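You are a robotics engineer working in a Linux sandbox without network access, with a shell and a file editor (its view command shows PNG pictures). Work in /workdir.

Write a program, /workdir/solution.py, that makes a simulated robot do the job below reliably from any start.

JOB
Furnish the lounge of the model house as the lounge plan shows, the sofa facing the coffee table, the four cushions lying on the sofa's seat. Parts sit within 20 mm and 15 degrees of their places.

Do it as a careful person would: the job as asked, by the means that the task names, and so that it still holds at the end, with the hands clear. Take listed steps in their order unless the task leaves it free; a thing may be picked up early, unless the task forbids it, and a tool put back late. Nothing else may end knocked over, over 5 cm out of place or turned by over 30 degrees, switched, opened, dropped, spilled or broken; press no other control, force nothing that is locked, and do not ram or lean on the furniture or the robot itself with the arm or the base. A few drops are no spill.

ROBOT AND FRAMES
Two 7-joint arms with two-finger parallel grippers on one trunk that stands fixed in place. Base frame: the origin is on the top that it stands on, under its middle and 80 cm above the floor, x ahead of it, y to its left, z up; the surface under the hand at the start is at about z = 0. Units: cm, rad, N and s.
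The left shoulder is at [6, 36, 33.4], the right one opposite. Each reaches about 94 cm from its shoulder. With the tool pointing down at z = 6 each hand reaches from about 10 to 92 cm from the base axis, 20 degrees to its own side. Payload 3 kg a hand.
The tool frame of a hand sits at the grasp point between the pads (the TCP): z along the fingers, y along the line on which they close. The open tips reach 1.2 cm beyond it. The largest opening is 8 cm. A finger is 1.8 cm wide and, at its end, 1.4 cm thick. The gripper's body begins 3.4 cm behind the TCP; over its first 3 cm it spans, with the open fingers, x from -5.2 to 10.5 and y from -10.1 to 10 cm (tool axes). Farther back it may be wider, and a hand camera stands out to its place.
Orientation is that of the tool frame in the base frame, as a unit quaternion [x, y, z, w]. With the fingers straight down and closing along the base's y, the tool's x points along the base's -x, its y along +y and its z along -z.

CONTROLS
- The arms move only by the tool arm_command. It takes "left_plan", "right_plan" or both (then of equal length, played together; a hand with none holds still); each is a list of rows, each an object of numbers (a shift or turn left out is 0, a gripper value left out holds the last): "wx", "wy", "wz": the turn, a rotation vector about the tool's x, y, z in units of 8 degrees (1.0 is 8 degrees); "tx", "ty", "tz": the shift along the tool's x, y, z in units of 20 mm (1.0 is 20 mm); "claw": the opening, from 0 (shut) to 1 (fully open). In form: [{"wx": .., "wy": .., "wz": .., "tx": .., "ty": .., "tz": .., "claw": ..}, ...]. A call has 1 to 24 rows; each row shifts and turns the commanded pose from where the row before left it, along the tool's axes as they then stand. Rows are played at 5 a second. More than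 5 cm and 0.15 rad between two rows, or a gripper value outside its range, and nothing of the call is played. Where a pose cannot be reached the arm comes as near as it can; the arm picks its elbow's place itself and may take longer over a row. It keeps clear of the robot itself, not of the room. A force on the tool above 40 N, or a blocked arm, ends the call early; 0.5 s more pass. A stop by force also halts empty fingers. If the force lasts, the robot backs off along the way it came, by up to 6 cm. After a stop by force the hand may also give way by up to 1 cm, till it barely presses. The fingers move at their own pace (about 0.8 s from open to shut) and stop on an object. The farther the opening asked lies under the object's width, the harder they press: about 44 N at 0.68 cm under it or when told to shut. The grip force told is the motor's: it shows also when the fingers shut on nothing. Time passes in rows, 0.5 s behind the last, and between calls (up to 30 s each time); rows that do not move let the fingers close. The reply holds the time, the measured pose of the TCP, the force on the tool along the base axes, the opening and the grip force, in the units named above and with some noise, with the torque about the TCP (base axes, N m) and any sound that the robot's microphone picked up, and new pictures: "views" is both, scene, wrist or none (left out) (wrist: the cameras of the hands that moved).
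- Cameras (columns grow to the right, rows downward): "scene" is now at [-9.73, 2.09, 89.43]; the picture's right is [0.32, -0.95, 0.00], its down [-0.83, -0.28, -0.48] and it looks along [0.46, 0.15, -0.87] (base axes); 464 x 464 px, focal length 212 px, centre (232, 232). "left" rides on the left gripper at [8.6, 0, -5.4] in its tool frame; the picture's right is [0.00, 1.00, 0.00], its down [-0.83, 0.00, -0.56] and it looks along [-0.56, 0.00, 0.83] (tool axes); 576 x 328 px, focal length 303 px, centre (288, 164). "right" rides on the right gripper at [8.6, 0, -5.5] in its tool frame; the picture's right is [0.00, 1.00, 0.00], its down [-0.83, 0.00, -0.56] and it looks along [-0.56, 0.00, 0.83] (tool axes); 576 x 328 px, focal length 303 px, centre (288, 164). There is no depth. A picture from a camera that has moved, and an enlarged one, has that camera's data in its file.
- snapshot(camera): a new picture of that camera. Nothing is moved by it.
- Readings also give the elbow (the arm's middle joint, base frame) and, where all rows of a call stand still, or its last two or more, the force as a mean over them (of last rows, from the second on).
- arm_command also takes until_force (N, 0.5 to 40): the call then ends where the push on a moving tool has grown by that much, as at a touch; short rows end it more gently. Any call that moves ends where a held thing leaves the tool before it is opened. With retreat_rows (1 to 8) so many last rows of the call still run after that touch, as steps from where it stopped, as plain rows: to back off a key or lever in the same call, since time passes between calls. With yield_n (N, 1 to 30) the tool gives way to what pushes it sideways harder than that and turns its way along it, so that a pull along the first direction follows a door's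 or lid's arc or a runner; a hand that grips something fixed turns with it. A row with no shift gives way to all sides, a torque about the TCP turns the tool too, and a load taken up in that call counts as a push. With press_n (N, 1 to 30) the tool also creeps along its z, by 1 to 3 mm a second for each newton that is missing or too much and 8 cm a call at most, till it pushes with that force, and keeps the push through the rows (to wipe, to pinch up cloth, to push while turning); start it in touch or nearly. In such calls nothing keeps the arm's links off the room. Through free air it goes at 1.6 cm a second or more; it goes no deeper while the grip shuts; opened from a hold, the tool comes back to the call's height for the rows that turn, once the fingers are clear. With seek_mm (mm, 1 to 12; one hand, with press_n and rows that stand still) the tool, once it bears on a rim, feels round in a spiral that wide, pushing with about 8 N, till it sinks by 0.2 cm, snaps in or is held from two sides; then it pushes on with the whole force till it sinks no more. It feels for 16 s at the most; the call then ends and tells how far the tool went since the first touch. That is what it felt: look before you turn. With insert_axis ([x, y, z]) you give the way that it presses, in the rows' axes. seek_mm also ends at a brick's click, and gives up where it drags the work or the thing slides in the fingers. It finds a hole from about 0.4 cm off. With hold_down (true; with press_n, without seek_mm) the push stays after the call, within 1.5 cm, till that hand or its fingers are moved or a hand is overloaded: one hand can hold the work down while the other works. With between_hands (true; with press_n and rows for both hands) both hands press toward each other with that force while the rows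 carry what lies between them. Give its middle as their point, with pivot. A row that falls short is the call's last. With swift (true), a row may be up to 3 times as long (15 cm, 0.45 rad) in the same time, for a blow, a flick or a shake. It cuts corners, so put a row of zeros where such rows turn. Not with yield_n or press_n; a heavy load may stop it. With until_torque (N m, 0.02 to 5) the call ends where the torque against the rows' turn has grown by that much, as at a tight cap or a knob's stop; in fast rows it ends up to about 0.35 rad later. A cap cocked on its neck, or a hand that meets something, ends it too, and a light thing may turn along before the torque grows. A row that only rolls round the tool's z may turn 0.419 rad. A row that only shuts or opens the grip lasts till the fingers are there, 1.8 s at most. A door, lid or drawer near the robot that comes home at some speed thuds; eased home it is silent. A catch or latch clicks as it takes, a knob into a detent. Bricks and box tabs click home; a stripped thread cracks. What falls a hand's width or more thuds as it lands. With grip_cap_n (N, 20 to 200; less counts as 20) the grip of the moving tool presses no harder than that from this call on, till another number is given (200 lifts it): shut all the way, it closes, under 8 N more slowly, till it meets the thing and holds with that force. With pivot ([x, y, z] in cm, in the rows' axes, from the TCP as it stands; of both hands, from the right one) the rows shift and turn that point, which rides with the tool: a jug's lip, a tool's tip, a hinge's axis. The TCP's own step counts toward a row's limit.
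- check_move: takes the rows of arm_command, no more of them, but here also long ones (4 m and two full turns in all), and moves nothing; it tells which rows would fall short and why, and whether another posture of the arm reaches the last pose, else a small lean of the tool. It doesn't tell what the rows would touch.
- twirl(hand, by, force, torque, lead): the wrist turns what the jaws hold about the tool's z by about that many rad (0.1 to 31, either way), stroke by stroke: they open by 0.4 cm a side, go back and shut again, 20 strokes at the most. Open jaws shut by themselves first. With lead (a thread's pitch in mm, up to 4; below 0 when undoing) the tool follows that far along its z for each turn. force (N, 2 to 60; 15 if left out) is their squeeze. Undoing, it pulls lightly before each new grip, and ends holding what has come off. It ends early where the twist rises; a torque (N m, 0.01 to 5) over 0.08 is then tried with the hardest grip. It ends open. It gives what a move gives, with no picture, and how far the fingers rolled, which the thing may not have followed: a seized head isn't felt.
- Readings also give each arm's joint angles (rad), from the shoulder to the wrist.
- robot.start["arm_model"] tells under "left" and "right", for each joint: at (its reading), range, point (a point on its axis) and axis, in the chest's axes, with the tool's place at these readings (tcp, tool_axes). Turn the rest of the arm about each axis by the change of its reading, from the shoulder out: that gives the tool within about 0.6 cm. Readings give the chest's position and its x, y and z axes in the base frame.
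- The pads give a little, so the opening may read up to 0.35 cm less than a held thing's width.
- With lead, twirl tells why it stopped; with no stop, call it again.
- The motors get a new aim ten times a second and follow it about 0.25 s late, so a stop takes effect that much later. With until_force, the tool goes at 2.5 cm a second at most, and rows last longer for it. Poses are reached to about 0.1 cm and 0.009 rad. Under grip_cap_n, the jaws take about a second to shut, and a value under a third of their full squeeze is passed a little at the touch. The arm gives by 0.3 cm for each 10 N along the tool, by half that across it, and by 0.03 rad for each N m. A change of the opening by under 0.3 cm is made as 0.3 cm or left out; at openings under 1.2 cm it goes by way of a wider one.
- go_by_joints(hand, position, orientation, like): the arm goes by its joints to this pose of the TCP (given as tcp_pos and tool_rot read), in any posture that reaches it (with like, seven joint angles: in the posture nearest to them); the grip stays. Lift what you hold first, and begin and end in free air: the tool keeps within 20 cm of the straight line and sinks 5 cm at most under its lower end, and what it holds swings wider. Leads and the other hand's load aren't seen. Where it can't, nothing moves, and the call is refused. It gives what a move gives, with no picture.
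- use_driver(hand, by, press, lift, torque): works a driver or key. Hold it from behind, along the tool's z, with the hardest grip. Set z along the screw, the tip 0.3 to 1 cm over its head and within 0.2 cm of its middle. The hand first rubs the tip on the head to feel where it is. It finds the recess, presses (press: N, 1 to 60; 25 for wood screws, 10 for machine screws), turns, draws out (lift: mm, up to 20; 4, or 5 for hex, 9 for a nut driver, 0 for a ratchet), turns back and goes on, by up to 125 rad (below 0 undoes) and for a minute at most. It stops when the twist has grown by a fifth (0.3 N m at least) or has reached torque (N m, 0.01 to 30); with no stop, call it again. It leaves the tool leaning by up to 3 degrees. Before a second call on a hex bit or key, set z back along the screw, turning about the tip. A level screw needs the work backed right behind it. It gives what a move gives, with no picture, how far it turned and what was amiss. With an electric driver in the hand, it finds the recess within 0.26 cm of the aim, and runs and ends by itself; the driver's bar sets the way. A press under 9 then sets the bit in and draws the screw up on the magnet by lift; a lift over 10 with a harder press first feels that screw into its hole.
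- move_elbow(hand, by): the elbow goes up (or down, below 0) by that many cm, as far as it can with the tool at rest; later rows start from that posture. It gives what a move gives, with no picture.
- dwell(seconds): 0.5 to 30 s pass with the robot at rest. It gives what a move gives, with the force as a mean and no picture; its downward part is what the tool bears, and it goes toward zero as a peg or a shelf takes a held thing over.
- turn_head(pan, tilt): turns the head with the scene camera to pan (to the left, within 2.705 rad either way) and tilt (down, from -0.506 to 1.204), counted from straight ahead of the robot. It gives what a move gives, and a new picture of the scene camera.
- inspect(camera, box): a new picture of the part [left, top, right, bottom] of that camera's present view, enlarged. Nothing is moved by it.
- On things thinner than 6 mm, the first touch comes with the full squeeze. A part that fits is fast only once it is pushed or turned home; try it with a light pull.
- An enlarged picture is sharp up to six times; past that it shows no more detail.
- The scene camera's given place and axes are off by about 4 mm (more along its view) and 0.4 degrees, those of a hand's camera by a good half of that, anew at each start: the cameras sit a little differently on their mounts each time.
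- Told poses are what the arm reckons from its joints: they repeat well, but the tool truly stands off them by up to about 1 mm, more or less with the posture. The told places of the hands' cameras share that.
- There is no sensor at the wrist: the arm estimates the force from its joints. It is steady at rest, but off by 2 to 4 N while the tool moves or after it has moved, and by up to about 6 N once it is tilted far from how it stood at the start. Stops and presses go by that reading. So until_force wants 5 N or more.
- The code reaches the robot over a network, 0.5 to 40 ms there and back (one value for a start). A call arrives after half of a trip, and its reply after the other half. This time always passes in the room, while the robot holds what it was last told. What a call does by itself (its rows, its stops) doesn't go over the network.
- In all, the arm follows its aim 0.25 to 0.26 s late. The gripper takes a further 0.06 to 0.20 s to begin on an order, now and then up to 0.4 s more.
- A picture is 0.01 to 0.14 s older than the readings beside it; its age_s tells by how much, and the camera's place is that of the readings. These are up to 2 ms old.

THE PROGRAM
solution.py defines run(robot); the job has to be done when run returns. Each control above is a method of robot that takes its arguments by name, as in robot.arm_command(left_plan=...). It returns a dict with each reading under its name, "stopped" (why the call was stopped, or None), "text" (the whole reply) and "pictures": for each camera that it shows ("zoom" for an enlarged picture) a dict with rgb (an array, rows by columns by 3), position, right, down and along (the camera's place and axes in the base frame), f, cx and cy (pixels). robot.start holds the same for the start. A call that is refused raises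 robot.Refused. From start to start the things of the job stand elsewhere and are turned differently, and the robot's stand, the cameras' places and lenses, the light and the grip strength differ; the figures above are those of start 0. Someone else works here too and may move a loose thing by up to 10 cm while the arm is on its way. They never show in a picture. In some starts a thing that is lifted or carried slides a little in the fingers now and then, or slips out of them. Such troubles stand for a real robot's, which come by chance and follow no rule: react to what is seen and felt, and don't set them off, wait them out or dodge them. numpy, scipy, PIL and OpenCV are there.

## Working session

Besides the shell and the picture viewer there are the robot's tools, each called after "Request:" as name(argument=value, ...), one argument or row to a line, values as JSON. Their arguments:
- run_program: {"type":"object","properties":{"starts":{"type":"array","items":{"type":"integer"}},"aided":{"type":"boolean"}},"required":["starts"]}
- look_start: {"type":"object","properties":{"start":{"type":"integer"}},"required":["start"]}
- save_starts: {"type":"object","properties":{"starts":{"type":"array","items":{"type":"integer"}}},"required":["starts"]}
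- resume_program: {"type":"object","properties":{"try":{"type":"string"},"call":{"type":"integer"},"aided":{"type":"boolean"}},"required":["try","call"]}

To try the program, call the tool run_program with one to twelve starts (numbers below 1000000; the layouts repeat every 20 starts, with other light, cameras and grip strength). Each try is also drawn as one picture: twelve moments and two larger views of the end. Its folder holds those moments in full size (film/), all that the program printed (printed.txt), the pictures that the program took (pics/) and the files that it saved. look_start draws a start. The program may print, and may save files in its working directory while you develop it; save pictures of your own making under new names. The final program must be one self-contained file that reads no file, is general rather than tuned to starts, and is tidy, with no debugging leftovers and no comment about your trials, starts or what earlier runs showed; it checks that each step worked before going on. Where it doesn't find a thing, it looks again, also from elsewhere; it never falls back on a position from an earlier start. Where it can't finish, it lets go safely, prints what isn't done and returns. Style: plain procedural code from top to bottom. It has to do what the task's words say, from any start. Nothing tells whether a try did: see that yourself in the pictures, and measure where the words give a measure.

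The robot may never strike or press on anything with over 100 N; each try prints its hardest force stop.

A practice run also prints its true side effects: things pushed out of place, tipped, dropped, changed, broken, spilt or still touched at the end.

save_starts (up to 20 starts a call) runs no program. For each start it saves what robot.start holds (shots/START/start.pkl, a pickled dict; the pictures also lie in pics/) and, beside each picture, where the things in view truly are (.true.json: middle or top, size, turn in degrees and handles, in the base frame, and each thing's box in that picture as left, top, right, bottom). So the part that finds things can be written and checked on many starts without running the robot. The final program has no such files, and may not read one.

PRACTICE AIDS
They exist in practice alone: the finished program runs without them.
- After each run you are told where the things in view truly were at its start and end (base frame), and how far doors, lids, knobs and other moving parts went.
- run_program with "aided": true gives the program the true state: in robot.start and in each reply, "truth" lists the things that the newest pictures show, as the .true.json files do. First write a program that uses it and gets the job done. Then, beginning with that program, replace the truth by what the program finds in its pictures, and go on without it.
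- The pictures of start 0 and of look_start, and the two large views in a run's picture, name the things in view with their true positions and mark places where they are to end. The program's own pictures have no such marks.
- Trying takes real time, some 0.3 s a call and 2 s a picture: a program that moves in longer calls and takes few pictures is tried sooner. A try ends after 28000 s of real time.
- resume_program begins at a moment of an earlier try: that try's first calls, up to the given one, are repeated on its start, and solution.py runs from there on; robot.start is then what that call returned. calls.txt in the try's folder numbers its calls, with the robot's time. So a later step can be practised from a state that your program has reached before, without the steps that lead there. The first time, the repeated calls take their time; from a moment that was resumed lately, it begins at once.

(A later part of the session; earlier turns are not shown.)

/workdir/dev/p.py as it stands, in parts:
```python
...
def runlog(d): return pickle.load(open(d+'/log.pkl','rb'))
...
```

```bash
cd /workdir && cat src/e_move.py src/f_look.py
```

```text
# ---------------------------------------------------------------- moving the arms

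def tool(hand):
    result = pose(state.readings[hand + "_tcp_pos"])
    result[:3, :3] = Rotation.from_quat(state.readings[hand + "_tool_rot"]).as_matrix()
    return result


def opening(hand):
    return state.readings[hand + "_gripper_width"]


def twist(hand, poses):
    """The tool's yaw counted from the middle of the last joint's range, and the yaw at that middle."""
    offset = poses[..., :3, 3] - SHOULDER * (1, SIDE[hand], 1)
    middle = np.degrees(np.arctan2(offset[..., 1], offset[..., 0])) - 45 * SIDE[hand]
    return wrap(yaw_of(poses) - middle), middle


def room_to_robot(poses):
    """How far a hand stays from the head's mast, the arms' feet and the shoulder of a parked arm."""
    x, y, z = np.moveaxis(place(poses, HAND_POINTS), -1, 0)
    foot = np.hypot(x - 6.5, abs(y) - 35.4) - np.interp(z, (12, 18), (9.6, 6.2))
    shoulder = np.sqrt((x - 9) ** 2 + (abs(y) - 28) ** 2 + (z - SHOULDER[2]) ** 2) - 5.9
    return np.minimum(np.minimum(foot, shoulder), x).min(-1)


def strain(hand, poses):
    """A cost that grows toward the limits of an arm's reach and room, and is 100 or more beyond them."""
    axis, shoulder = poses[..., :3, 2], SHOULDER * (1, SIDE[hand], 1)
    flange = poses[..., :3, 3] - 20.7 * axis
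    inward = shoulder - flange - ((shoulder - flange) * axis).sum(-1, keepdims=True) * axis
    wrist = flange + 8.8 * inward / np.linalg.norm(inward, axis=-1, keepdims=True)
    reach, turned, room = np.linalg.norm(wrist - shoulder, axis=-1), abs(twist(hand, poses)[0]), room_to_robot(poses)
    beyond = (reach < 24) | (reach > 69.5) | (turned > 148) | (lean_of(poses) < 128) | (room < -1)
    beyond |= state.wrist_limit[cells(wrist)] > wrist[..., 2]
    return 2 * ramp(reach, 31, 24) + 2 * ramp(reach, 63, 69.5) + ramp(turned, 110, 148) + 4 * ramp(room, 2, -1) + 100 * beyond


def rows_along(start, poses, step, turn):
    """The rows that lead through the poses, none longer than step or turn, each with the pose that it ends at."""
    rows = []
    for target in poses:
        count = int(np.ceil(max(distance(start, target) / step, angle_between(start, target) / turn, 1e-6)))
        spin = Rotation.from_matrix(start[:3, :3].T @ target[:3, :3]).as_rotvec() / count
        shift = start[:3, :3].T @ (target - start)[:3, 3] / count
        for index in range(count):
            values = [*Rotation.from_rotvec(-spin * index).apply(shift) / 2, *np.degrees(spin) / 8]
            end = pose(shift * (index + 1))
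            end[:3, :3] = Rotation.from_rotvec(spin * (index + 1)).as_matrix()
            rows.append((dict(zip(("tx", "ty", "tz", "wx", "wy", "wz"), map(float, values))), start @ end))
        start = target
    return rows


def follow(hand, poses, step=4.0, **options):
    """Moves the tool through the poses; True if it arrived without a stop."""
    rows = rows_along(tool(hand), poses, step, 1.9 * step + 0.4)
    for first in range(0, len(rows), 24):
        plan, ends = zip(*rows[first:first + 24])
        state.readings = state.robot.arm_command(**{hand + "_plan": list(plan)}, **options)
        if state.readings["stopped"] or distance(tool(hand), ends[-1]) > 1 or angle_between(tool(hand), ends[-1]) > 4:
            return False
    return True


def rise(hand, height, step=4.0):
    return follow(hand, [raised(tool(hand), height)], step)


def set_jaws(hand, width, force=20):
    if abs(width - opening(hand)) > 0.1:
        state.readings = state.robot.arm_command(**{hand + "_plan": [{"claw": min(1.0, width / 8)}]}, grip_cap_n=force)


def thinned(path, count):
    return list(path[np.linspace(0, len(path) - 1, min(count, len(path))).round().astype(int)])


def reachable(hand, poses):
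    """Asks the robot whether the tool can go through the poses from where it is."""
    plan = [row for row, _ in rows_along(tool(hand), poses, 150, 120)]
    return "short" not in state.robot.check_move(**{hand + "_plan": plan[:24]})["text"]


def route(hand, start, end, part=None, hold=None):
    """Poses from above start to above end that clear everything, round or over it, as low as may be."""
    body = fill(HAND + finger_solids(8 if part is None else part.kind.width), 2.6)
    if part is not None:
        body = np.vstack([body, place(np.linalg.inv(hold), fill(part.kind.solids, 2.0))])
    heights = widened(height_map(without=part), 1.8 if part is None else 1.2)
    yaws = [sum(twist(hand, each)) for each in (start, end)]
    first, last = [Rotation.from_matrix((pose(yaw=-yaw) @ each)[:3, :3]) for yaw, each in zip(yaws, (start, end))]
    count = int(np.clip(max(distance(start, end) / 1.6, abs(yaws[1] - yaws[0]) / 5), 4, 60))
    share = np.linspace(0, 1, count)[:, None]
    bends = grid(*[np.array([0, -0.35, 0.35, -0.8, 0.8]) * max(distance(start, end), 15)] * 2, [0])
    best_cost, best = np.inf, None
    for turned in (share, np.clip(1.6 * share, 0, 1), np.clip(1.6 * share - 0.6, 0, 1)):
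        path = pose(yaw=yaws[0] + turned[:, 0] * (yaws[1] - yaws[0]))
        path[:, :3, :3] @= (first * Rotation.from_rotvec(turned * (first.inv() * last).as_rotvec())).as_matrix()
        for bend in bends:
            path[:, :3, 3] = (1 - share) * start[:3, 3] + share * end[:3, 3] + 2 * share * (1 - share) * bend
            cost = 0.1 * distance(path[1:], path[:-1]).sum()
            if cost < best_cost:
                z = maximum_filter1d(path[:, 2, 3] + np.maximum(shortfall(heights, path, body) + 1.5, 0), 3)
                lift = np.minimum(np.maximum.accumulate(z), np.maximum.accumulate(z[::-1])[::-1]) - path[:, 2, 3]
                strains = strain(hand, raised(path, lift))
                cost += lift.mean() + 0.3 * lift.max() + strains.max() + 2 * strains.mean()
                if cost < best_cost:
                    best_cost, best = cost, raised(path, lift)
    return np.array([*best[:-1:2], best[-1], raised(end, max(0, shortfall(heights, end, body) + 1.5))])


def glide(hand, target):
    """Takes an empty hand to a pose, or to the free air above it, if the robot says that it can."""
    path = route(hand, tool(hand), target)
    return reachable(hand, thinned(path, 16)) and follow(hand, path)


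def make_way(hand):
    """Parks the other hand."""
    for other in SIDE:
        if other != hand and distance(tool(other), parking(other)) > 3:
            park(other)


def parking(hand):
    return pose((32, 62 * SIDE[hand], 47), 30 * SIDE[hand]) @ DOWN


def park(hand):
    """Takes a hand out of the way; one that is hemmed in goes up in front of the robot first, then by its joints."""
    target = parking(hand)
    if not glide(hand, target):
        glide(hand, pose((38, 0, 47), yaw_of(tool(hand))) @ DOWN)
        rise(hand, max(0, 47 - tool(hand)[2, 3]))
        state.readings = state.robot.go_by_joints(
            hand=hand, position=target[:3, 3].tolist(), orientation=Rotation.from_matrix(target[:3, :3]).as_quat().tolist(),
            like=state.parked_joints[hand])


def lower(hand, target):
    """Feels down to a pose, slowly at the last; returns how far above it the tool stopped."""
    if tool(hand)[2, 3] < target[2, 3] + 1.3 or follow(hand, [raised(target, 1.0)], 0.3, until_force=7):
        follow(hand, [target], 0.15, until_force=6)
    return tool(hand)[2, 3] - target[2, 3]


# ---------------------------------------------------------------- looking

def look(hand, target=None, zoom=1):
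    """A view from a hand's camera, enlarged round a target point."""
    camera = state.cameras[hand]
    if zoom == 1:
        picture = state.robot.snapshot(camera=hand)["pictures"][hand]
    else:
        x, y, z = place(np.linalg.inv(tool(hand) @ camera.mount), [target])[0]
        half = camera.size / 2 / zoom
        middle = np.clip(camera.centre + camera.f * np.array([x, y]) / z, half, camera.size - half)
        box = [int(value) for value in (*(middle - half), *(middle + half))]
        picture = state.robot.inspect(camera=hand, box=box)["pictures"]["zoom"]
    fingers = [place(tool(hand), corners(np.add(box, (-0.1, 0.1) * 3))) for box in finger_solids(opening(hand))]
    return make_view(picture, camera, fingers)


def calibrate(hand):
    """Finds how the camera sits on its mount from where it shows the open fingers, and at first its colour cast."""
    picture = state.robot.snapshot(camera=hand)["pictures"][hand]
    told = pose(picture["position"])
    told[:3, :3] = np.transpose([picture["right"], picture["down"], picture["along"]])
    camera = state.cameras[hand] = SimpleNamespace(
        mount=np.linalg.inv(tool(hand)) @ told, f=picture["f"], centre=np.array([picture["cx"], picture["cy"]]),
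        size=np.array(picture["rgb"].shape[1::-1]), shift=np.zeros(3),
        gains=state.cameras[hand].gains if hand in state.cameras else white_balance(picture))
    shifts = pose(grid(*[np.arange(-1.2, 1.21, 0.15)] * 3))
    found, score = refine(finger_model(), shifts @ tool(hand), [make_view(picture, camera, [])], 0.1, (0.1, 0.1, 0, 0))
    camera.sure = score > 0.6
    if camera.sure:
        camera.shift = (tool(hand) - found)[:3, 3] @ told[:3, :3]


def viewpoints(target, yaw, slant):
    """Ways to look down on a target, best first: a hand and four tool poses, one in the middle and three round it."""
    heights, body = widened(height_map(), 2), fill(HAND + finger_solids(8), 3)
    ring = pose(np.vstack([np.zeros(3), circle(6, 0, 3)[:, :3]]))
    options = []
    for hand in SIDE:
        mount = state.cameras[hand].mount
        for turn, pitch in grid(range(-180, 180, 30), (34, 24, 14, 4)):
            facing = pose(yaw=yaw + turn, pitch=pitch) @ DOWN
            along = (facing @ mount)[:3, 2]
            poses = ring @ pose(target + along * 33 / along[2] - (facing @ mount)[:3, 3]) @ facing
            sight = np.linspace(target, (poses @ mount)[:, :3, 3], 30)[2:]
            cost = strain(hand, poses).max() + 100 * (shortfall(heights, poses, body).max() > -3)
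            cost += (state.fixed[cells(sight)] + 1 > sight[..., 2]).any(0).sum()
            cost += abs(turn) / 40 + abs(pitch + slant - 29) / 10 + distance(tool(hand), poses[0]) / 50
            options.append((cost, hand, poses))
    return [option[1:] for option in sorted(options, key=lambda option: option[0]) if option[0] < 100]


def scan(target, zoom=1, yaw=0, slant=0):
    """Views of a target from four places, which also bring the clutter up to date."""
    for hand, poses in viewpoints(np.array(target, float), yaw, slant)[:12]:
        make_way(hand)
        if glide(hand, poses[0]) and reachable(hand, poses):
            set_jaws(hand, 8)
            if not state.cameras[hand].sure:
                calibrate(hand)
            views = [look(hand, target, zoom)] + [look(hand, target, zoom) for each in poses[1:] if follow(hand, [each])]
            if len(views) == len(poses):
                map_clutter(views)
                return views
    return []


def find_house():
    """Looks down from high over the bench for the house's floor and front pillar."""
    model = house_model()
    for hand, x, y in (("left", 34, 25), ("left", 40, 50), ("right", 40, -5)):
        follow(hand, [pose((x, y, 47), pitch=24) @ DOWN])
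        calibrate(hand)
        views = [look(hand)]
        spots = grid(np.arange(28, 66, 0.8), np.arange(y - 25, y + 55, 0.8), [0], np.arange(-15, 16, 1.5))
        poses = pose(spots[:, :3], spots[:, 3])
        poses = poses[np.argsort(-match(model[:3], poses, views, 0.5))[:6000]]
        found, score = refine(model, poses, views, 0.5, (0.5, 0, 1, 0))
        if score > 0.6:
            return found
        follow(hand, [parking(hand)])
    return None


def fix_house(found):
    state.house, state.fixed = found, np.zeros(MAP_SHAPE, np.float32)
    stamp(state.fixed, found, HOUSE_SOLIDS)
    state.wrist_limit = widened(state.fixed, 10) + 6


def resting_spots(part, views, middle, radius):
    """Points in view, near a middle, on the bench, the floor or another part."""
    spots = grid(*[np.arange(-radius, radius, 0.3)] * 2, [0]) + (*middle[:2], 0)
    spots[:, 2] = height_map(without=part, clutter=False)[cells(spots)]
    return spots[(sum(in_view(view, spots, 8) for view in views) >= 3) & (spots[:, 2] < 5.5)]


def sightings(part, views, middle, radius):
    """Good fits for a part, best first, leaving out the cushions that are known to be others.

    A wide search takes weaker fits, which a close look then has to confirm. A fit as fallen over counts for less."""
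    kind, wide = part.kind, radius > 5
    spots = resting_spots(part, views, middle, radius) if views else []
    taken = [other.pose for other in state.parts.values() if other.kind is kind and other is not part and other.pose is not None]
    found = []
    for fit, score in search(kind, views, spots, 5 if kind is CUSHION else 1) if len(spots) else []:
        if lean_of(fit) > 45:
            score -= 1 if wide and kind is CUSHION else 0.12 if kind is CUSHION else 0.05
        if score > kind.least - 0.06 * wide and all(distance(fit, other) > 1.4 for other in taken):
            key = place(fit, [kind.key])[0]
            found.append((fit, score - 0.1 * sum(np.linalg.norm(key - spot) < 2 for spot in part.mistaken)))
    return sorted(found, key=lambda each: -each[1])


def blueness(fit, views):
    points = place(fit, fill([(-0.5, 0.5, -0.5, 0.5, 0.6, 0.6)], 0.25))
    return np.median(np.concatenate([view.tint[tuple(np.int32(project(view, points[in_view(view, points, 1)])).T[::-1])]
                                     for view in views]))


def survey(yaw):
    """Looks over the bench beside the house and over the lounge for all the parts whose place isn't known."""
    missing = [part for part in state.parts.values() if part.pose is None]
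    askers = {id(part.kind): part for part in missing}
    found, overviews = {key: [] for key in askers}, []
    for target in place(state.house, [(5, -49, 0), (-8, -49, 0), (-21, -49, 0), (-8, -10, FLOOR)]):
        views = scan(target, yaw=yaw)
        overviews += views[:2]
        for key, part in askers.items():
            found[key] += [(score, fit, part.kind is CUSHION and blueness(fit, views))
                           for fit, score in sightings(part, views, target, 28)]
    if len(missing) == len(PLAN) and overviews:
        fix_house(refine(house_model(), state.house[None], overviews, 0.3, (0.2, 0, 0.3, 0))[0])
    for key, fits in found.items():
        wanted, chosen = [part for part in missing if id(part.kind) == key], []
        for score, fit, tint in sorted(fits, key=lambda each: -each[0]):
            if len(chosen) < len(wanted) and all(distance(fit, other) > 1.4 for other, _ in chosen):
                chosen.append((fit, tint))
        for fit, tint in sorted(chosen, key=lambda each: -abs(each[1] - BLUE_TINT)):
            wanted.sort(key=lambda part: ("blue" in part.name) != (tint > BLUE_TINT))
            note(wanted.pop(0), fit)


def look_near(part, middle, radius, yaw):
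    """Looks for a part near a point, enlarged if that is a small area; True if it is there."""
    part.pose = None
    zoom = 1 if radius > 5 else float(np.clip(9 / part.kind.radius, 1, 2))
    fits = sightings(part, scan(middle, zoom, yaw, 20 * (part.kind is LAMP)), middle, radius)
    if fits:
        note(part, fits[0][0])
    return bool(fits)


def locate(part):
    """Brings a part's pose up to date from close by; looks wider and from other sides if it isn't where it was."""
    origin = part.last_seen
    if origin is not None and look_near(part, origin, 4.5, 0):
        return True
    for nearby, yaw in ((True, 0), (True, 90), (False, 0), (False, -90)):
        if not nearby:
            survey(yaw)
        elif origin is not None:
            look_near(part, origin, 16, yaw)
        if part.pose is not None:
            if look_near(part, part.last_seen, 4.5, yaw + 30):
                return True
            part.mistaken.append(part.last_seen)
    part.last_seen = origin
    return False


def glance(hand, part, expected):
    """One close picture of a part that should be at a pose; its pose as seen, or None."""
    kind = part.kind
    views = [look(hand, place(expected, [kind.key])[0], 1 if kind.radius > 2 or kind is LAMP else 2)]
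    seeds = pose(grid(*[np.arange(-0.6, 0.61, 0.15)] * 2, [0])) @ expected
    found, score = refine(model_of(kind, expected), seeds, views, 0.12, (0.1, 0, 6 / kind.radius, 0), kind.key)
    return found if score > kind.least - 0.03 else None
```

```bash
cd /workdir && cat dev/debug.py dev/brief.sh dev/short.sh dev/ed.py dev/p.py dev/show.py dev/build.sh
```

```text
# ======== debug wrapper (practice only)
import pickle, time, functools
KN={'miniature grey sofa':SOFA,'miniature cushion':CUSHION,'miniature console table':CONSOLE,'miniature potted palm':PALM,'miniature floor lamp':LAMP,'miniature coffee table':COFFEE_TABLE}
LOG=[]; DB=SimpleNamespace(truth=[],calls=0,t0=time.time(),file=None,tag='',n=0,all={})
def say(*a): print('[%3d]'%DB.calls,*a,file=DB.file,flush=True)
def r2(v,n=2): return np.round(np.asarray(v,float),n).tolist()
class Proxy:
    def __init__(s,r): s.r=r; s.start=r.start; s.Refused=r.Refused
    def __getattr__(s,n):
        def f(**k):
            DB.calls+=1; out=getattr(s.r,n)(**k)
            if n in('snapshot','inspect'): DB.truth=out.get('truth') or []
            if out.get('stopped'): say('   STOP',n,out['stopped'],'w',[out.get(h+'_gripper_width') for h in SIDE])
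            snd=[l for l in out['text'].split('\n') if 'sound' in l or 'heard' in l]
            if snd: say('   SOUND',snd)
            if n=='check_move' and 'short' in out['text']: say('   CHECK',list(k)[0],len(list(k.values())[0]),'rows',out['text'][out['text'].find('('):][:110])
            if n=='go_by_joints': say('   BYJOINTS',k['hand'])
            return out
        return f
def terr(kind,P):
    if P is None: return 'none'
    c=[t for t in DB.truth if KN.get(t['name']) is kind]
    if not c: return 'at %s (no truth)'%r2(P[:3,3],1)
    t=min(c,key=lambda t:np.linalg.norm(np.array(t['centre'])-P[:3,3]))
    return 'err %s yaw %.0f lean %.0f/%s'%(','.join('%.2f'%x for x in place(P,[(0,0,t['size'][2]/2)])[0]-t['centre']),wrap(yaw_of(P)-t['yaw']-90,360/kind.symmetry),lean_of(P),t['tilt'])
def hook(name,after,before=None):
    f=globals()[name]
    def g(*a,**k):
        if before: before(*a,**k)
        out=f(*a,**k); after(out,*a,**k); return out
    globals()[name]=g
def _mv(out,picture,camera,hidden):
    p=dict(picture); p['rgb']=cv2.imencode('.png',p['rgb'])[1]; out.id=len(LOG)
    LOG.append(dict(picture=p,shift=camera.shift,hidden=hidden,truth=DB.truth,call=DB.calls,readings={k:v for k,v in state.readings.items() if k not in('pictures','truth')},tag=DB.tag))
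hook('make_view',_mv)
EV=[]
def tag(t): return lambda *a,**k: setattr(DB,'tag',t+' '+' '.join(x.name for x in a if hasattr(x,'name')))
hook('calibrate',lambda o,h: say('calib',h,r2(state.cameras[h].shift),state.cameras[h].sure),tag('calib'))
hook('fix_house',lambda _,o: say('house',r2(o[:3,3]),r2(yaw_of(o))))
hook('scan',lambda o,t,zoom=1,yaw=0,slant=0:(say(' scan',r2(t,1),round(zoom,1),yaw,'views',[v.id for v in o]),EV.append(('scan',[v.id for v in o],t,zoom,state.clutter.astype(np.float32)))),tag('scan'))
def _se(o,kind,views,spots,count=1):
    nm=[k for k,v in KN.items() if v is kind][0][10:]
    if o and o[0][1]>kind.least-.06 or len(spots)<2000: say('   search',nm,'; '.join('%.2f %s'%(s,terr(kind,p))+(' tint %.2f'%blueness(p,views) if kind is CUSHION else '') if i<count and s>kind.least-.06 else '%.2f'%s for i,(p,s) in enumerate([x for x in o if kind is not CUSHION or len(spots)<2000 or lean_of(x[0])<45][:count+1])))
hook('search',_se)
def _rf(o,*a,**k): DB.last=o
hook('refine',_rf)
hook('glance',lambda o,h,part,e:(say('  glance',part.name,'#%d'%(len(LOG)-1),'%.2f'%DB.last[1],terr(part.kind,DB.last[0]),'' if o is not None else 'REJECTED'),EV.append(('glance',len(LOG)-1,part.name,e))),tag('glance'))
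DB.pm=[]
hook('plan_moves',lambda o,*a: DB.pm.append(min(m[0] for m in o) if o else 999))
def _pm(o,part,limit):
    say(' plan',part.name,'direct/via',r2(DB.pm[-2:],1),*((o[0],'pick',r2(o[1][:3,3],1),'yaw %.0f lean %.0f'%(yaw_of(o[1]),180-lean_of(o[1])),'drop',r2(o[2][:3,3],1),'yaw %.0f lean %.0f'%(yaw_of(o[2]),180-lean_of(o[2]))) if o else ['NONE']))
hook('choose_move',_pm)
hook('follow',lambda o,h,poses,*a,**k: o or state.readings['stopped'] or say('   FELL SHORT',h,r2(tool(h)[:3,3],1),'of',r2(poses[-1][:3,3],1),'elbows',state.readings['left_elbow'],state.readings['right_elbow'],'q',state.readings[h+'_joint angles'],[l for l in state.readings['text'].split('\n') if 'short' in l or 'reach' in l]))
hook('lower',lambda o,h,t: say('  lower stop %.2f'%o,'F',state.readings[h+'_contact_force']))
hook('pick',lambda o,part,h,*a: say('  pick','ok' if o is not None else 'FAILED','w',opening(h)))
hook('park',lambda o,h: abs(np.subtract(state.readings[h+'_joint angles'],state.parked_joints[h])).max()>.3 and say('  parked',h,state.readings[h+'_joint angles']))
hook('carry',lambda o,part,h,*a: say('  carry',o,'w',opening(h),'at',r2(tool(h)[:3,3],1)))
hook('move',lambda o,part,*a: say('MOVED',part.name,in_place(part),'t=%.0f clock %.0f'%(time.time()-DB.t0,state.readings['clock'])))
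_run=run
def run(robot):
    DB.file=open('log.txt','w')
    try:
        _run(Proxy(robot))
    finally:
        pickle.dump(dict(views=LOG,events=EV,house=getattr(state,'house',None)),open('log.pkl','wb'))
        say('END t=%.0f cpu=%.0f'%(time.time()-DB.t0,time.process_time()))
#!/bin/bash
# brief view of a log: dev/brief.sh RUNDIR [from] [to]
grep -v "as much as was asked\|calib\|  carry True\|pick ok" $1/log.txt | sed 's/ the commanded pose.*//; s/search //; s/miniature //' | awk -v a=${2:-0} -v b=${3:-99999} '{n=substr($0,2,index($0,"]")-2)+0; if(n>=a&&n<=b) print}' | cut -c1-${W:-190}
#!/bin/bash
# only what went wrong in a run
grep -a "STOP\|FAILED\|REJECTED\|NONE\|SOUND\|FELL\|BYJOINTS\|CHECK\|MOVED.*False\|carry False\|END" $1/log.txt | grep -v "as much as was asked" | sed 's/ the commanded pose.*//; s/arm_command stopped in //' | cut -c1-${W:-150} | head -${N:-25}
def sub(f,a,b):
    f='/workdir/'+f; s=open(f).read(); assert s.count(a)==1,(f,a,s.count(a)); open(f,'w').write(s.replace(a,b))
def between(f,a,b,new):
    f='/workdir/'+f; s=open(f).read(); i=s.index(a); j=s.index(b,i) if b else len(s); open(f,'w').write(s[:i]+new+s[j:])
A,B,C,D,M,F,G=['src/'+n+'.py' for n in 'a_base b_models c_see d_map e_move f_look g_work'.split()]
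import sys,time; sys.path.insert(0,'dev')
from u import *
for f in sorted(glob.glob('src/*.py')): exec(compile(open(f).read(),f,'exec'))
state.random=np.random.default_rng(0)
MOUNT=np.eye(4); MOUNT[:3,:3]=np.array([[0,1,0],[-.8277,0,-.5612],[-.5612,0,.8277]]).T; MOUNT[:3,3]=[8.6,0,-5.47]
def tool_of(c):
    T=np.eye(4); T[:3,:3]=np.array([c['right'],c['down'],c['along']]).T; T[:3,3]=c['position']; return T@np.linalg.inv(MOUNT)
def fing(c,w=8): return [place(tool_of(c),corners(np.add(b,(-.1,.1)*3))) for b in finger_solids(w)]
def draw(im,v,model,T,sc=1):
    for col,w,S in model:
        for p in project(v,place(T,S[:,:3])):
            cv2.circle(im,tuple(np.int32(((p+.5)*sc-.5)*16)),16,(255,0,255) if col is None else (0,255,255) if w>0 else (0,0,255),-1,cv2.LINE_AA,4)
KN={'miniature grey sofa':SOFA,'miniature cushion':CUSHION,'miniature console table':CONSOLE,'miniature potted palm':PALM,'miniature floor lamp':LAMP,'miniature coffee table':COFFEE_TABLE}
KK=dict(sofa=SOFA,cushion=CUSHION,console=CONSOLE,palm=PALM,lamp=LAMP,coffee=COFFEE_TABLE)
def tpose(t): return pose([t['centre'][0],t['centre'][1],t['centre'][2]-t['size'][2]/2],t['yaw']+90)
def views_of(s,names):
    D=data(s); F=pickle.load(open('dev/fc.pkl','rb'))
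    return [make_view(D[n][0],F[s],fing(D[n][0])) for n in names.split()]
def runlog(d): return pickle.load(open(d+'/log.pkl','rb'))
def lpic(L,i): return dict(L['views'][i]['picture'],rgb=cv2.imdecode(L['views'][i]['picture']['rgb'],1))
def lhand(L,i):
    e=L['views'][i]; return min(SIDE,key=lambda h:np.linalg.norm(np.subtract(e['readings'][h+'_tcp_pos'],e['picture']['position'])))
def lview(L,i):
    e=L['views'][i]
    if 'gains' not in L: L['gains']={lhand(L,k):white_balance(lpic(L,k)) for k in (0,1)}
    return make_view(lpic(L,i),SimpleNamespace(shift=e['shift'],gains=L['gains'][lhand(L,i)]),e['hidden'])
def ltruth(L,ids):
    T=[]
    for i in ids[::-1]:
        for t in L['views'][i]['truth']:
            if 'size' in t and not any(t['name']==o['name'] and np.linalg.norm(np.subtract(t['centre'],o['centre']))<0.4 for o in T): T.append(t)
    return T
def terr(kind,P,truth):
    c=[t for t in truth if KN.get(t['name']) is kind]
    if not c: return None
    t=min(c,key=lambda t:np.linalg.norm(np.array(t['centre'])-P[:3,3]))
    return np.array([*(place(P,[(0,0,t['size'][2]/2)])[0]-t['centre']),wrap(yaw_of(P)-t['yaw']-90,360/kind.symmetry),lean_of(P),t['tilt']])
# dev/show.py 15/12#69 ... : white-balanced pictures
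exec(open('dev/p.py').read())
ims=[]; C={}
for a in sys.argv[2:]:
    r,i=a.split('#'); r='runs/%03d_start%s'%(int(r.split('/')[0]),r.split('/')[1]); L=C.setdefault(r,None) or runlog(r); C[r]=L; i=int(i)
    lview(L,i); im=np.uint8(np.clip(lpic(L,i)['rgb']*L['gains'][lhand(L,i)],0,255)); im=cv2.resize(im,(576,328)).copy(); cv2.putText(im,a,(4,14),0,.5,(0,0,255),1); ims.append(im)
save('v/a.png',tile(ims,int(sys.argv[1])))
#!/bin/bash
cd /workdir; cat src/*.py > solution.py
[ -n "$1" ] && cat dev/debug.py >> solution.py
python3 -m py_compile solution.py && wc -l solution.py
```

```bash
cd /workdir && dev/brief.sh runs/017_start17 335 430; echo ------; dev/brief.sh runs/017_start6 205 290
```

```text
[336]   glance palm #72 0.75 err 0.03,0.07,-0.05 yaw 2 lean 0/0 
[340]   lower stop 0.04 F [-0.3, -0.5, 0.5]
[347]   lower stop 0.29 F [-1.3, -0.1, 3.5]
[353]   glance palm #73 0.82 err -0.10,-0.08,-0.05 yaw -4 lean 0/0 
[353] MOVED palm True t=525 clock 545
[356]   parked left [-0.52, -0.614, -0.197, 2.29, -0.115, 1.463, -0.145]
[366]  scan [49.4, -32.7, 2.1] 2.0 0 views [74, 75, 76, 77]
[366]    coffee table 0.89 err -0.09,0.01,-0.05 yaw -0 lean 0/1; 0.45
[367]  plan coffee table direct/via [0.8, 3.8] right pick [49.4, -32.6, 2.0] yaw 89 lean 0 drop [44.0, 24.2, 3.2] yaw 180 lean 0
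[370]   glance coffee table #78 0.86 err 0.07,0.00,-0.05 yaw -1 lean 0/1 
[374]   lower stop 0.59 F [0.6, -1.0, 2.8]
[378]   pick FAILED w 8.01
[378] MOVED coffee table False t=551 clock 583
[388]  scan [49.6, -32.6, 2.1] 2.0 0 views [79, 80, 81, 82]
[388]    coffee table 0.88 err -0.08,0.01,-0.05 yaw 0 lean 0/1; 0.46
[389]  plan coffee table direct/via [1.1, 4.0] right pick [49.4, -33.6, 2.0] yaw 89 lean 0 drop [45.0, 24.2, 3.2] yaw 180 lean 0
[392]   glance coffee table #83 0.89 err 0.10,0.02,-0.05 yaw -0 lean 0/1 
[396]   lower stop 0.74 F [0.2, -1.5, 0.2]
[400]   pick FAILED w 8.01
[400] MOVED coffee table False t=572 clock 611
[410]  scan [49.6, -32.6, 2.1] 2.0 0 views [84, 85, 86, 87]
[410]    coffee table 0.87 err -0.09,0.01,-0.05 yaw 0 lean 0/1; 0.44
[411]  plan coffee table direct/via [1.6, 5.2] right pick [49.4, -32.6, 2.0] yaw -91 lean 0 drop [44.0, 24.2, 3.2] yaw -0 lean 0
[414]   glance coffee table #88 0.71 err 0.04,0.12,-0.05 yaw -1 lean 0/1 
[418]   lower stop 0.66 F [0.2, -1.6, 1.6]
[422]   pick FAILED w 8.01
[422] MOVED coffee table False t=593 clock 641
------
[207]   glance back grey cushion #49 0.61 err 0.09,-0.04,-0.00 yaw 1 lean 0/0 
[207] MOVED back grey cushion True t=358 clock 314
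[217]  scan [20.9, 3.0, 0.6] 2.0 0 views [50, 51, 52, 53]
[217]    cushion 0.85 err 0.06,-0.24,-0.10 yaw 1 lean 0/6 tint 0.00; 0.54 err -0.17,-0.60,0.55 yaw 31 lean 90/6 tint -0.00; 0.54 err -0.17,-0.60,0.55 yaw 31 lean 90/6 tint 0.00; 0.52 err -1.
[218]  plan front grey cushion direct/via [4.2, 7.2] left pick [21.0, 3.0, 1.4] yaw 163 lean 12 drop [41.9, 42.0, 4.7] yaw -90 lean 12
[222]   glance front grey cushion #54 0.61 err -0.17,0.03,-0.10 yaw 3 lean 0/6 
[226]   lower stop 0.13 F [-0.5, -2.1, 2.9]
[227]    STOP arm_command stopped in row 1 (left hand): the force on the tool passed its limit at 40 N (the readings are from after the stop);
[231]   pick FAILED w 7.96
[231] MOVED front grey cushion False t=382 clock 348
[242]  scan [20.7, 3.2, 0.6] 2.0 0 views [55, 56, 57, 58]
[242]    cushion 0.83 err 0.12,-0.24,-0.10 yaw 0 lean 0/7 tint 0.00; 0.53 err -0.12,-0.58,0.55 yaw 32 lean 90/7 tint 0.00; 0.52; 0.51; 0.44; 0.43
[243]  plan front grey cushion direct/via [3.5, 6.4] left pick [21.0, 3.0, 1.2] yaw -108 lean 0 drop [41.9, 42.0, 4.5] yaw -90 lean 0
[246]   glance front grey cushion #59 0.83 err 0.02,-0.07,-0.10 yaw 3 lean 0/7 
[250]   lower stop 0.33 F [1.3, -1.6, 0.2]
[254]   pick FAILED w 8.0
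[254] MOVED front grey cushion False t=406 clock 383
[264]  scan [20.9, 3.1, 0.6] 2.0 0 views [60, 61, 62, 63]
[264]    cushion 0.85 err 0.12,-0.25,0.00 yaw 0 lean 0/6 tint 0.00; 0.51; 0.50; 0.49; 0.48; 0.43
[265]  plan front grey cushion direct/via [4.8, 8.5] left pick [21.2, 3.4, 1.4] yaw -18 lean 12 drop [41.9, 42.5, 4.7] yaw 0 lean 12
[268]   glance front grey cushion #64 0.88 err 0.07,-0.05,0.00 yaw -1 lean 0/6 
[272]   lower stop 0.01 F [-1.3, -1.5, 2.2]
[279]   lower stop 0.29 F [-0.6, -1.5, 2.5]
[285]   glance front grey cushion #65 0.63 err 0.04,0.06,-0.00 yaw -0 lean 0/0 
[285] MOVED front grey cushion False t=443 clock 428
```

```bash
cd /workdir && dev/brief.sh runs/017_start6 360 560
```

```text
[370]  scan [37.7, -9.6, 1.5] 2.0 0 views [82, 83, 84, 85]
[370]    potted palm 0.83 err 0.07,-0.19,-0.05 yaw -4 lean 0/0; 0.39
[371]  plan palm direct/via [0.1, 3.0] left pick [37.7, -9.5, 1.4] yaw -60 lean 0 drop [47.6, 34.5, 6.2] yaw 0 lean 0
[374]   glance palm #86 0.14 err 0.84,-6.35,-0.15 yaw 21 lean 0/147 REJECTED
[374]   pick FAILED w 7.96
[374] MOVED palm False t=541 clock 549
[384]  scan [37.7, -9.5, 1.5] 2.0 0 views [87, 88, 89, 90]
[384]    potted palm 
[394]  scan [37.7, -9.5, 1.5] 1 0 views [91, 92, 93, 94]
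[394]    potted palm 0.72 err 0.04,-0.20,-0.07 yaw 3 lean 75/77; 0.57
[404]  scan [36.3, -1.2, 0.7] 2.0 30 views [95, 96, 97, 98]
[404]    potted palm 0.85 err 0.21,-0.04,-0.07 yaw 6 lean 75/77; 0.59
[404]  plan palm direct/via [28.1, 19.5] NONE
[414]  scan [39.7, 3.2, 2.1] 2.0 0 views [99, 100, 101, 102]
[414]    coffee table 0.90 err 0.08,-0.15,-0.05 yaw 0 lean 0/0; 0.34
[415]  plan coffee table direct/via [0.8, 3.8] left pick [39.7, 3.2, 2.0] yaw -15 lean 0 drop [43.9, 49.0, 3.2] yaw 0 lean 0
[418]   glance coffee table #103 0.97 err 0.03,0.03,-0.05 yaw -0 lean 0/0 
[422]   lower stop 0.03 F [-0.7, -2.3, 3.0]
[429]   lower stop 0.35 F [-0.8, -2.5, -0.3]
[435]   glance coffee table #104 0.87 err 0.01,-0.04,-0.05 yaw 0 lean 0/0 
[435] MOVED coffee table True t=598 clock 613
[445]  scan [45.0, 40.8, 3.0] 1.4 90 views [105, 106, 107, 108]
[445]    floor lamp 0.78 err 0.22,-0.06,-0.05 yaw 1 lean 0/0; 0.38
[445]    grey sofa 0.76 err 0.12,-0.06,-0.05 yaw 1 lean 0/0; 0.52
[445]    cushion 0.78 err 0.26,-0.02,-0.00 yaw -0 lean 0/0 tint 0.20; 0.47; 0.44; 0.43; 0.43; 0.41
[445]    cushion 0.64 err 0.27,0.12,-0.00 yaw 0 lean 0/0 tint 0.03; 0.43; 0.43; 0.42; 0.42; 0.40
[445]    cushion 0.67 err 0.22,0.04,-0.00 yaw 0 lean 0/0 tint 0.03; 0.47; 0.45; 0.44; 0.42; 0.42
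[445]    cushion 0.68 err 0.22,-0.07,-0.00 yaw -1 lean 0/0 tint 0.20; 0.46; 0.44; 0.44; 0.43; 0.42
[445]    console table 0.77 err 0.24,-0.08,-0.05 yaw 0 lean 0/0; 0.35
[445]    coffee table 0.73 err 0.26,-0.05,-0.05 yaw 0 lean 0/0; 0.41
[455]  scan [36.4, -1.0, 0.7] 2.0 0 views [109, 110, 111, 112]
[455]    potted palm 0.87 err 0.10,-0.14,-0.07 yaw 5 lean 75/77; 0.57
[455]  plan palm direct/via [24.3, 30.7] NONE
[465]  scan [45.0, 40.8, 3.0] 1.4 90 views [113, 114, 115, 116]
[465]    floor lamp 0.78 err 0.23,-0.04,-0.05 yaw 1 lean 0/0; 0.38
[465]    grey sofa 0.76 err 0.38,-0.04,-0.05 yaw 0 lean 0/0; 0.47
[465]    cushion 0.74 err 0.25,0.01,-0.00 yaw -0 lean 0/0 tint 0.20; 0.43; 0.41; 0.41; 0.40; 0.39
[465]    cushion 0.65 err 0.24,0.14,-0.00 yaw 1 lean 0/0 tint 0.03; 0.43; 0.42; 0.41; 0.40; 0.38
[465]    cushion 0.62 err 0.21,0.05,-0.00 yaw 1 lean 0/0 tint 0.04; 0.47; 0.46; 0.45; 0.45; 0.45
[465]    cushion 0.63 err 0.24,-0.02,-0.00 yaw -0 lean 0/0 tint 0.20; 0.49; 0.45; 0.45; 0.43; 0.41
[465]    console table 0.69 err 0.25,-0.06,-0.05 yaw 0 lean 0/0; 0.35
[465]    coffee table 0.69 err 0.25,-0.03,-0.05 yaw 1 lean 0/0; 0.39
[475]  scan [36.3, -1.1, 0.7] 2.0 0 views [117, 118, 119, 120]
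[475]    potted palm 0.86 err 0.17,-0.10,-0.07 yaw 7 lean 75/77; 0.58
[477]   parked left [-1.082, -0.621, 0.216, 2.292, 0.131, 1.463, -0.393]
[478]  plan palm direct/via [18.9, 21.4] right pick [36.3, -0.9, 1.5] yaw 125 lean 27 drop [31.3, 5.7, 1.6] yaw 180 lean 48
[482]   glance palm #121 0.64 err -0.10,-0.03,-0.07 yaw 2 lean 75/77 
[485]   lower stop 1.57 F [0.2, -0.8, 0.7]
[489]   pick FAILED w 8.0
[489] MOVED palm False t=656 clock 682
[499]  scan [36.1, -1.0, 0.7] 2.0 0 views [122, 123, 124, 125]
[499]    potted palm 0.85 err 0.03,-0.02,-0.07 yaw 6 lean 75/77; 0.54
[500]  plan palm direct/via [125.9, 27.7] right pick [36.2, -0.9, 1.4] yaw 124 lean 15 drop [33.0, 7.0, 1.4] yaw 34 lean 15
[504]   glance palm #126 0.72 err -0.09,-0.12,-0.07 yaw 3 lean 75/77 
[507]   lower stop 1.49 F [0.0, 1.5, 0.4]
[511]   pick FAILED w 7.96
[511] MOVED palm False t=675 clock 713
[522]  scan [36.1, -1.1, 0.7] 2.0 0 views [127, 128, 129, 130]
[522]    potted palm 0.84 err -0.00,-0.08,-0.07 yaw 4 lean 75/77; 0.56
[522]  plan palm direct/via [136.0, 132.4] NONE
[525]   parked right [-0.271, -0.661, -0.37, 2.279, -0.229, 1.494, -0.026]
[535]  scan [45.0, 40.8, 3.0] 1.4 90 views [131, 132, 133, 134]
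[535]    floor lamp 0.78 err 0.22,-0.06,-0.05 yaw 1 lean 0/0; 0.36
[535]    grey sofa 0.76 err 0.40,-0.08,-0.05 yaw 0 lean 0/0; 0.52
[535]    cushion 0.76 err 0.25,-0.03,-0.00 yaw -0 lean 0/0 tint 0.20; 0.52; 0.44; 0.42; 0.42; 0.41
[535]    cushion 0.67 err 0.25,0.11,-0.00 yaw 0 lean 0/0 tint 0.03; 0.41; 0.41; 0.41; 0.41; 0.39
[535]    cushion 0.67 err 0.23,0.00,-0.00 yaw 1 lean 0/0 tint 0.04; 0.47; 0.44; 0.43; 0.42; 0.42
[535]    cushion 0.67 err 0.23,-0.07,-0.00 yaw 0 lean 0/0 tint 0.21; 0.49; 0.44; 0.44; 0.44; 0.42
[535]    console table 0.74 err 0.24,-0.09,-0.05 yaw 0 lean 0/0; 0.36
[535]    coffee table 0.73 err 0.25,-0.06,-0.05 yaw 1 lean 0/0; 0.41
[545]  scan [36.2, -1.0, 0.7] 2.0 0 views [135, 136, 137, 138]
[545]    potted palm 0.86 err 0.13,-0.15,-0.07 yaw 7 lean 75/77; 0.72
[546]  plan palm direct/via [34.8, 29.0] left pick [36.3, -1.0, 1.5] yaw -55 lean 27 drop [32.4, 5.5, 1.5] yaw -10 lean 27
[549]   glance palm #139 0.89 err 0.01,-0.06,-0.07 yaw -0 lean 75/77 
[552]   lower stop 1.57 F [-1.8, -2.3, -0.3]
[556]   pick FAILED w 8.0
[556] MOVED palm False t=714 clock 767
```

```bash
cd /workdir && ls runs/017_start17; sed -n '368,380p' runs/017_start17/calls.txt | cut -c1-300; echo; sed -n '480,492p' runs/017_start6/calls.txt | cut -c1-300;  sed -n '221,231p' runs/017_start6/calls.txt | cut -c1-300; python3 dev/show.py 2 17/17#74 17/17#78 17/6#54 17/6#121 17/6#117 17/6#59; python3 - <<'E'
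exec(open('dev/p.py').read())
L=runlog('runs/017_start17')
for t in L['views'][74]['truth']: print(t)
L=runlog('runs/017_start6')
print()
for t in L['views'][117]['truth']: print(t)
print()
for t in L['views'][54]['truth']: print(t)
E
```

```text
calls.txt
film
film.png
log.pkl
log.txt
pics
printed.txt
solution.py
368 563.8 s check_move
369 567.9 s arm_command
370 567.9 s snapshot
371 570.7 s arm_command
372 571.4 s arm_command
373 576.5 s arm_command
374 578.6 s arm_command
375 579.9 s arm_command
376 581.0 s arm_command
377 581.7 s arm_command
378 582.8 s arm_command
379 582.9 s check_move
380 587.1 s arm_command

480 665.0 s arm_command
481 670.0 s arm_command
482 670.0 s inspect
483 674.0 s arm_command
484 674.7 s arm_command
485 678.4 s arm_command
486 679.7 s arm_command
487 680.6 s arm_command
488 681.3 s arm_command
489 682.4 s arm_command
490 682.5 s check_move
491 687.8 s arm_command
492 687.8 s check_move
221 332.4 s arm_command
222 332.4 s inspect
223 336.4 s arm_command
224 337.1 s arm_command
225 341.0 s arm_command
226 342.9 s arm_command
227 343.6 s arm_command
228 344.9 s arm_command
229 346.0 s arm_command
230 346.7 s arm_command
231 347.8 s arm_command
{'name': 'miniature grey sofa', 'centre': [44.2, 15.8, 3.2], 'size': [5.8, 19.4, 3.9], 'yaw': -90.0, 'tilt': 0, 'foot_top_z': [1.2, 5.2]}
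{'name': 'miniature cushion', 'centre': [38.1, 17.1, 3.7], 'size': [2.1, 2.1, 0.8], 'yaw': 90.0, 'tilt': 0, 'foot_top_z': [3.3, 4.1]}
{'name': 'miniature cushion', 'centre': [42.0, 17.6, 3.7], 'size': [2.1, 2.1, 0.8], 'yaw': -179.0, 'tilt': 0, 'foot_top_z': [3.3, 4.1]}
{'name': 'miniature cushion', 'centre': [45.9, 17.1, 3.7], 'size': [2.1, 2.1, 0.8], 'yaw': -90.0, 'tilt': 0, 'foot_top_z': [3.3, 4.1]}
{'name': 'miniature cushion', 'centre': [49.9, 17.1, 3.7], 'size': [2.1, 2.1, 0.8], 'yaw': -180.0, 'tilt': 0, 'foot_top_z': [3.3, 4.1]}
{'name': 'miniature console table', 'centre': [44.0, 9.6, 3.1], 'size': [2.4, 12.4, 3.7], 'yaw': -90.0, 'tilt': 0, 'foot_top_z': [1.2, 4.9]}
{'name': 'miniature floor lamp', 'centre': [54.2, 9.2, 5.4], 'size': [2.2, 2.2, 8.3], 'yaw': -97.0, 'tilt': 0, 'foot_top_z': [1.2, 9.5]}
{'name': 'miniature coffee table', 'centre': [49.5, -32.6, 1.1], 'size': [3.8, 6.8, 2.1], 'yaw': 179.0, 'tilt': 1, 'foot_top_z': [0.0, 2.3]}
{'name': 'miniature armchair', 'centre': [48.0, -24.5, 1.8], 'size': [4.6, 5.4, 3.6], 'yaw': -10.0, 'tilt': 0, 'foot_top_z': [0.0, 3.6]}
{'name': 'keep box lid', 'centre': [65.6, -35.0, 5.9], 'handles': [[58.8, -35.0, 5.9]], 'moves': 'turns', 'axis': [0.0, 1.0, 0.0], 'pivot': [72.1, -35.0, 5.5], 'now': -0.0, 'shut_open': [0.0, 105.0]}
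{'name': 'floor veneer strip', 'centre': [52.0, -32.5, 0.1], 'size': [11.0, 2.1, 0.2], 'yaw': 0.0, 'tilt': 0, 'foot_top_z': [0.0, 0.2]}
{'name': 'floor veneer strip', 'centre': [52.0, -35.7, 0.1], 'size': [11.0, 2.1, 0.2], 'yaw': 2.0, 'tilt': 0, 'foot_top_z': [0.0, 0.2]}
{'name': 'resin armchair print', 'centre': [48.5, -46.1, 2.2], 'size': [4.6, 5.4, 3.6], 'yaw': 0.0, 'tilt': 0, 'foot_top_z': [0.4, 4.0]}
{'name': 'soft dusting brush', 'centre': [37.5, -39.6, 0.5], 'size': [20.0, 2.6, 1.1], 'yaw': -1.0, 'tilt': 0, 'foot_top_z': [0.0, 1.1]}
{'name': 'miniature armchair', 'centre': [47.5, -16.5, 1.8], 'size': [4.6, 5.4, 3.6], 'yaw': 5.0, 'tilt': 0, 'foot_top_z': [0.0, 3.6]}
{'name': 'wooden keep box', 'centre': [66.0, -35.0, 2.8], 'size': [16.0, 12.0, 5.5], 'yaw': -90.0, 'tilt': 0, 'foot_top_z': [0.0, 5.5]}

{'name': 'miniature grey sofa', 'centre': [44.0, 40.5, 3.2], 'size': [5.8, 19.4, 3.9], 'yaw': -89.0, 'tilt': 0, 'foot_top_z': [1.2, 5.2]}
{'name': 'miniature cushion', 'centre': [37.9, 42.3, 3.7], 'size': [2.1, 2.1, 0.8], 'yaw': 1.0, 'tilt': 0, 'foot_top_z': [3.3, 4.1]}
{'name': 'miniature cushion', 'centre': [41.9, 42.3, 3.7], 'size': [2.1, 2.1, 0.8], 'yaw': -90.0, 'tilt': 0, 'foot_top_z': [3.3, 4.1]}
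{'name': 'miniature cushion', 'centre': [45.8, 41.9, 3.7], 'size': [2.1, 2.1, 0.8], 'yaw': -179.0, 'tilt': 0, 'foot_top_z': [3.3, 4.1]}
{'name': 'miniature cushion', 'centre': [49.6, 42.4, 3.7], 'size': [2.1, 2.1, 0.8], 'yaw': 1.0, 'tilt': 0, 'foot_top_z': [3.3, 4.1]}
{'name': 'miniature console table', 'centre': [44.0, 34.4, 3.1], 'size': [2.4, 12.4, 3.7], 'yaw': 90.0, 'tilt': 0, 'foot_top_z': [1.2, 4.9]}
{'name': 'miniature potted palm', 'centre': [36.0, -0.6, 0.7], 'size': [2.1, 1.7, 2.1], 'yaw': -152.0, 'tilt': 77, 'foot_top_z': [-0.5, 1.9]}
{'name': 'miniature floor lamp', 'centre': [54.3, 34.0, 5.4], 'size': [2.2, 2.2, 8.3], 'yaw': -88.0, 'tilt': 0, 'foot_top_z': [1.2, 9.5]}
{'name': 'miniature coffee table', 'centre': [43.9, 49.0, 2.3], 'size': [3.8, 6.8, 2.1], 'yaw': -90.0, 'tilt': 0, 'foot_top_z': [1.2, 3.3]}
{'name': 'miniature armchair', 'centre': [48.0, 0.5, 1.8], 'size': [4.6, 5.4, 3.6], 'yaw': -10.0, 'tilt': 0, 'foot_top_z': [0.0, 3.6]}
{'name': 'miniature vase', 'centre': [33.5, -2.0, 0.9], 'size': [1.0, 1.0, 1.7], 'yaw': -90.0, 'tilt': 0, 'foot_top_z': [0.0, 1.7]}
{'name': 'miniature fruit bowl', 'centre': [33.5, -5.5, 0.4], 'size': [1.8, 1.8, 0.8], 'yaw': -90.0, 'tilt': 0, 'foot_top_z': [0.0, 0.8]}
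{'name': 'miniature armchair', 'centre': [47.5, 8.5, 1.8], 'size': [4.6, 5.4, 3.6], 'yaw': 5.0, 'tilt': 0, 'foot_top_z': [0.0, 3.6]}
{'name': 'miniature book', 'centre': [28.6, -3.7, 0.2], 'size': [1.2, 1.6, 0.4], 'yaw': -80.0, 'tilt': 0, 'foot_top_z': [0.0, 0.4]}
{'name': 'miniature book', 'centre': [28.0, -1.0, 0.2], 'size': [1.2, 1.6, 0.4], 'yaw': -105.0, 'tilt': 0, 'foot_top_z': [0.0, 0.4]}
{'name': 'soft dusting brush', 'centre': [37.5, -14.6, 0.5], 'size': [20.0, 2.6, 1.1], 'yaw': -1.0, 'tilt': 0, 'foot_top_z': [0.0, 1.1]}

{'name': 'miniature grey sofa', 'centre': [44.0, 40.6, 3.2], 'size': [5.8, 19.4, 3.9], 'yaw': -89.0, 'tilt': 0, 'foot_top_z': [1.2, 5.2]}
{'name': 'miniature cushion', 'centre': [20.9, 3.2, 0.5], 'size': [2.1, 2.1, 0.8], 'yaw': -108.0, 'tilt': 6, 'foot_top_z': [-0.1, 1.0]}
{'name': 'miniature console table', 'centre': [30.6, 9.9, 1.9], 'size': [2.4, 12.4, 3.7], 'yaw': -81.0, 'tilt': 0, 'foot_top_z': [0.0, 3.7]}
{'name': 'miniature floor lamp', 'centre': [54.3, 34.0, 5.4], 'size': [2.2, 2.2, 8.3], 'yaw': -88.0, 'tilt': 0, 'foot_top_z': [1.2, 9.5]}
{'name': 'miniature coffee table', 'centre': [39.6, 3.4, 1.1], 'size': [3.8, 6.8, 2.1], 'yaw': -105.0, 'tilt': 0, 'foot_top_z': [0.0, 2.1]}
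{'name': 'miniature book', 'centre': [19.8, 4.6, 0.2], 'size': [1.2, 1.6, 0.4], 'yaw': -49.0, 'tilt': 0, 'foot_top_z': [0.0, 0.4]}
{'name': 'log dish', 'centre': [23.5, -11.5, 0.7], 'size': [7.5, 5.5, 1.4], 'yaw': -90.0, 'tilt': 0, 'foot_top_z': [0.0, 1.4]}
{'name': 'soft dusting brush', 'centre': [37.5, -14.6, 0.5], 'size': [20.0, 2.6, 1.1], 'yaw': -1.0, 'tilt': 0, 'foot_top_z': [0.0, 1.1]}
{'name': 'miniature armchair', 'centre': [47.5, 8.5, 1.8], 'size': [4.6, 5.4, 3.6], 'yaw': 5.0, 'tilt': 0, 'foot_top_z': [0.0, 3.6]}
{'name': 'miniature armchair', 'centre': [48.0, 0.5, 1.8], 'size': [4.6, 5.4, 3.6], 'yaw': -10.0, 'tilt': 0, 'foot_top_z': [0.0, 3.6]}
{'name': 'white brick panel', 'centre': [24.5, -26.0, 0.5], 'size': [11.0, 6.4, 1.0], 'yaw': -88.0, 'tilt': 0, 'foot_top_z': [0.0, 1.0]}
{'name': 'floor veneer strip', 'centre': [52.0, -7.5, 0.1], 'size': [11.0, 2.1, 0.2], 'yaw': 0.0, 'tilt': 0, 'foot_top_z': [0.0, 0.2]}
{'name': 'floor veneer strip', 'centre': [52.0, -10.7, 0.1], 'size': [11.0, 2.1, 0.2], 'yaw': 2.0, 'tilt': 0, 'foot_top_z': [0.0, 0.2]}
{'name': 'plywood floor panel', 'centre': [36.5, -29.0, 0.5], 'size': [13.0, 8.0, 0.9], 'yaw': -89.0, 'tilt': 0, 'foot_top_z': [0.0, 0.9]}
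{'name': 'resin armchair print', 'centre': [48.5, -21.1, 2.2], 'size': [4.6, 5.4, 3.6], 'yaw': 0.0, 'tilt': 0, 'foot_top_z': [0.4, 4.0]}
{'name': 'steel drip tray', 'centre': [48.5, -24.6, 0.6], 'size': [15.0, 9.0, 1.2], 'yaw': -90.0, 'tilt': 0, 'foot_top_z': [0.0, 1.2]}
```

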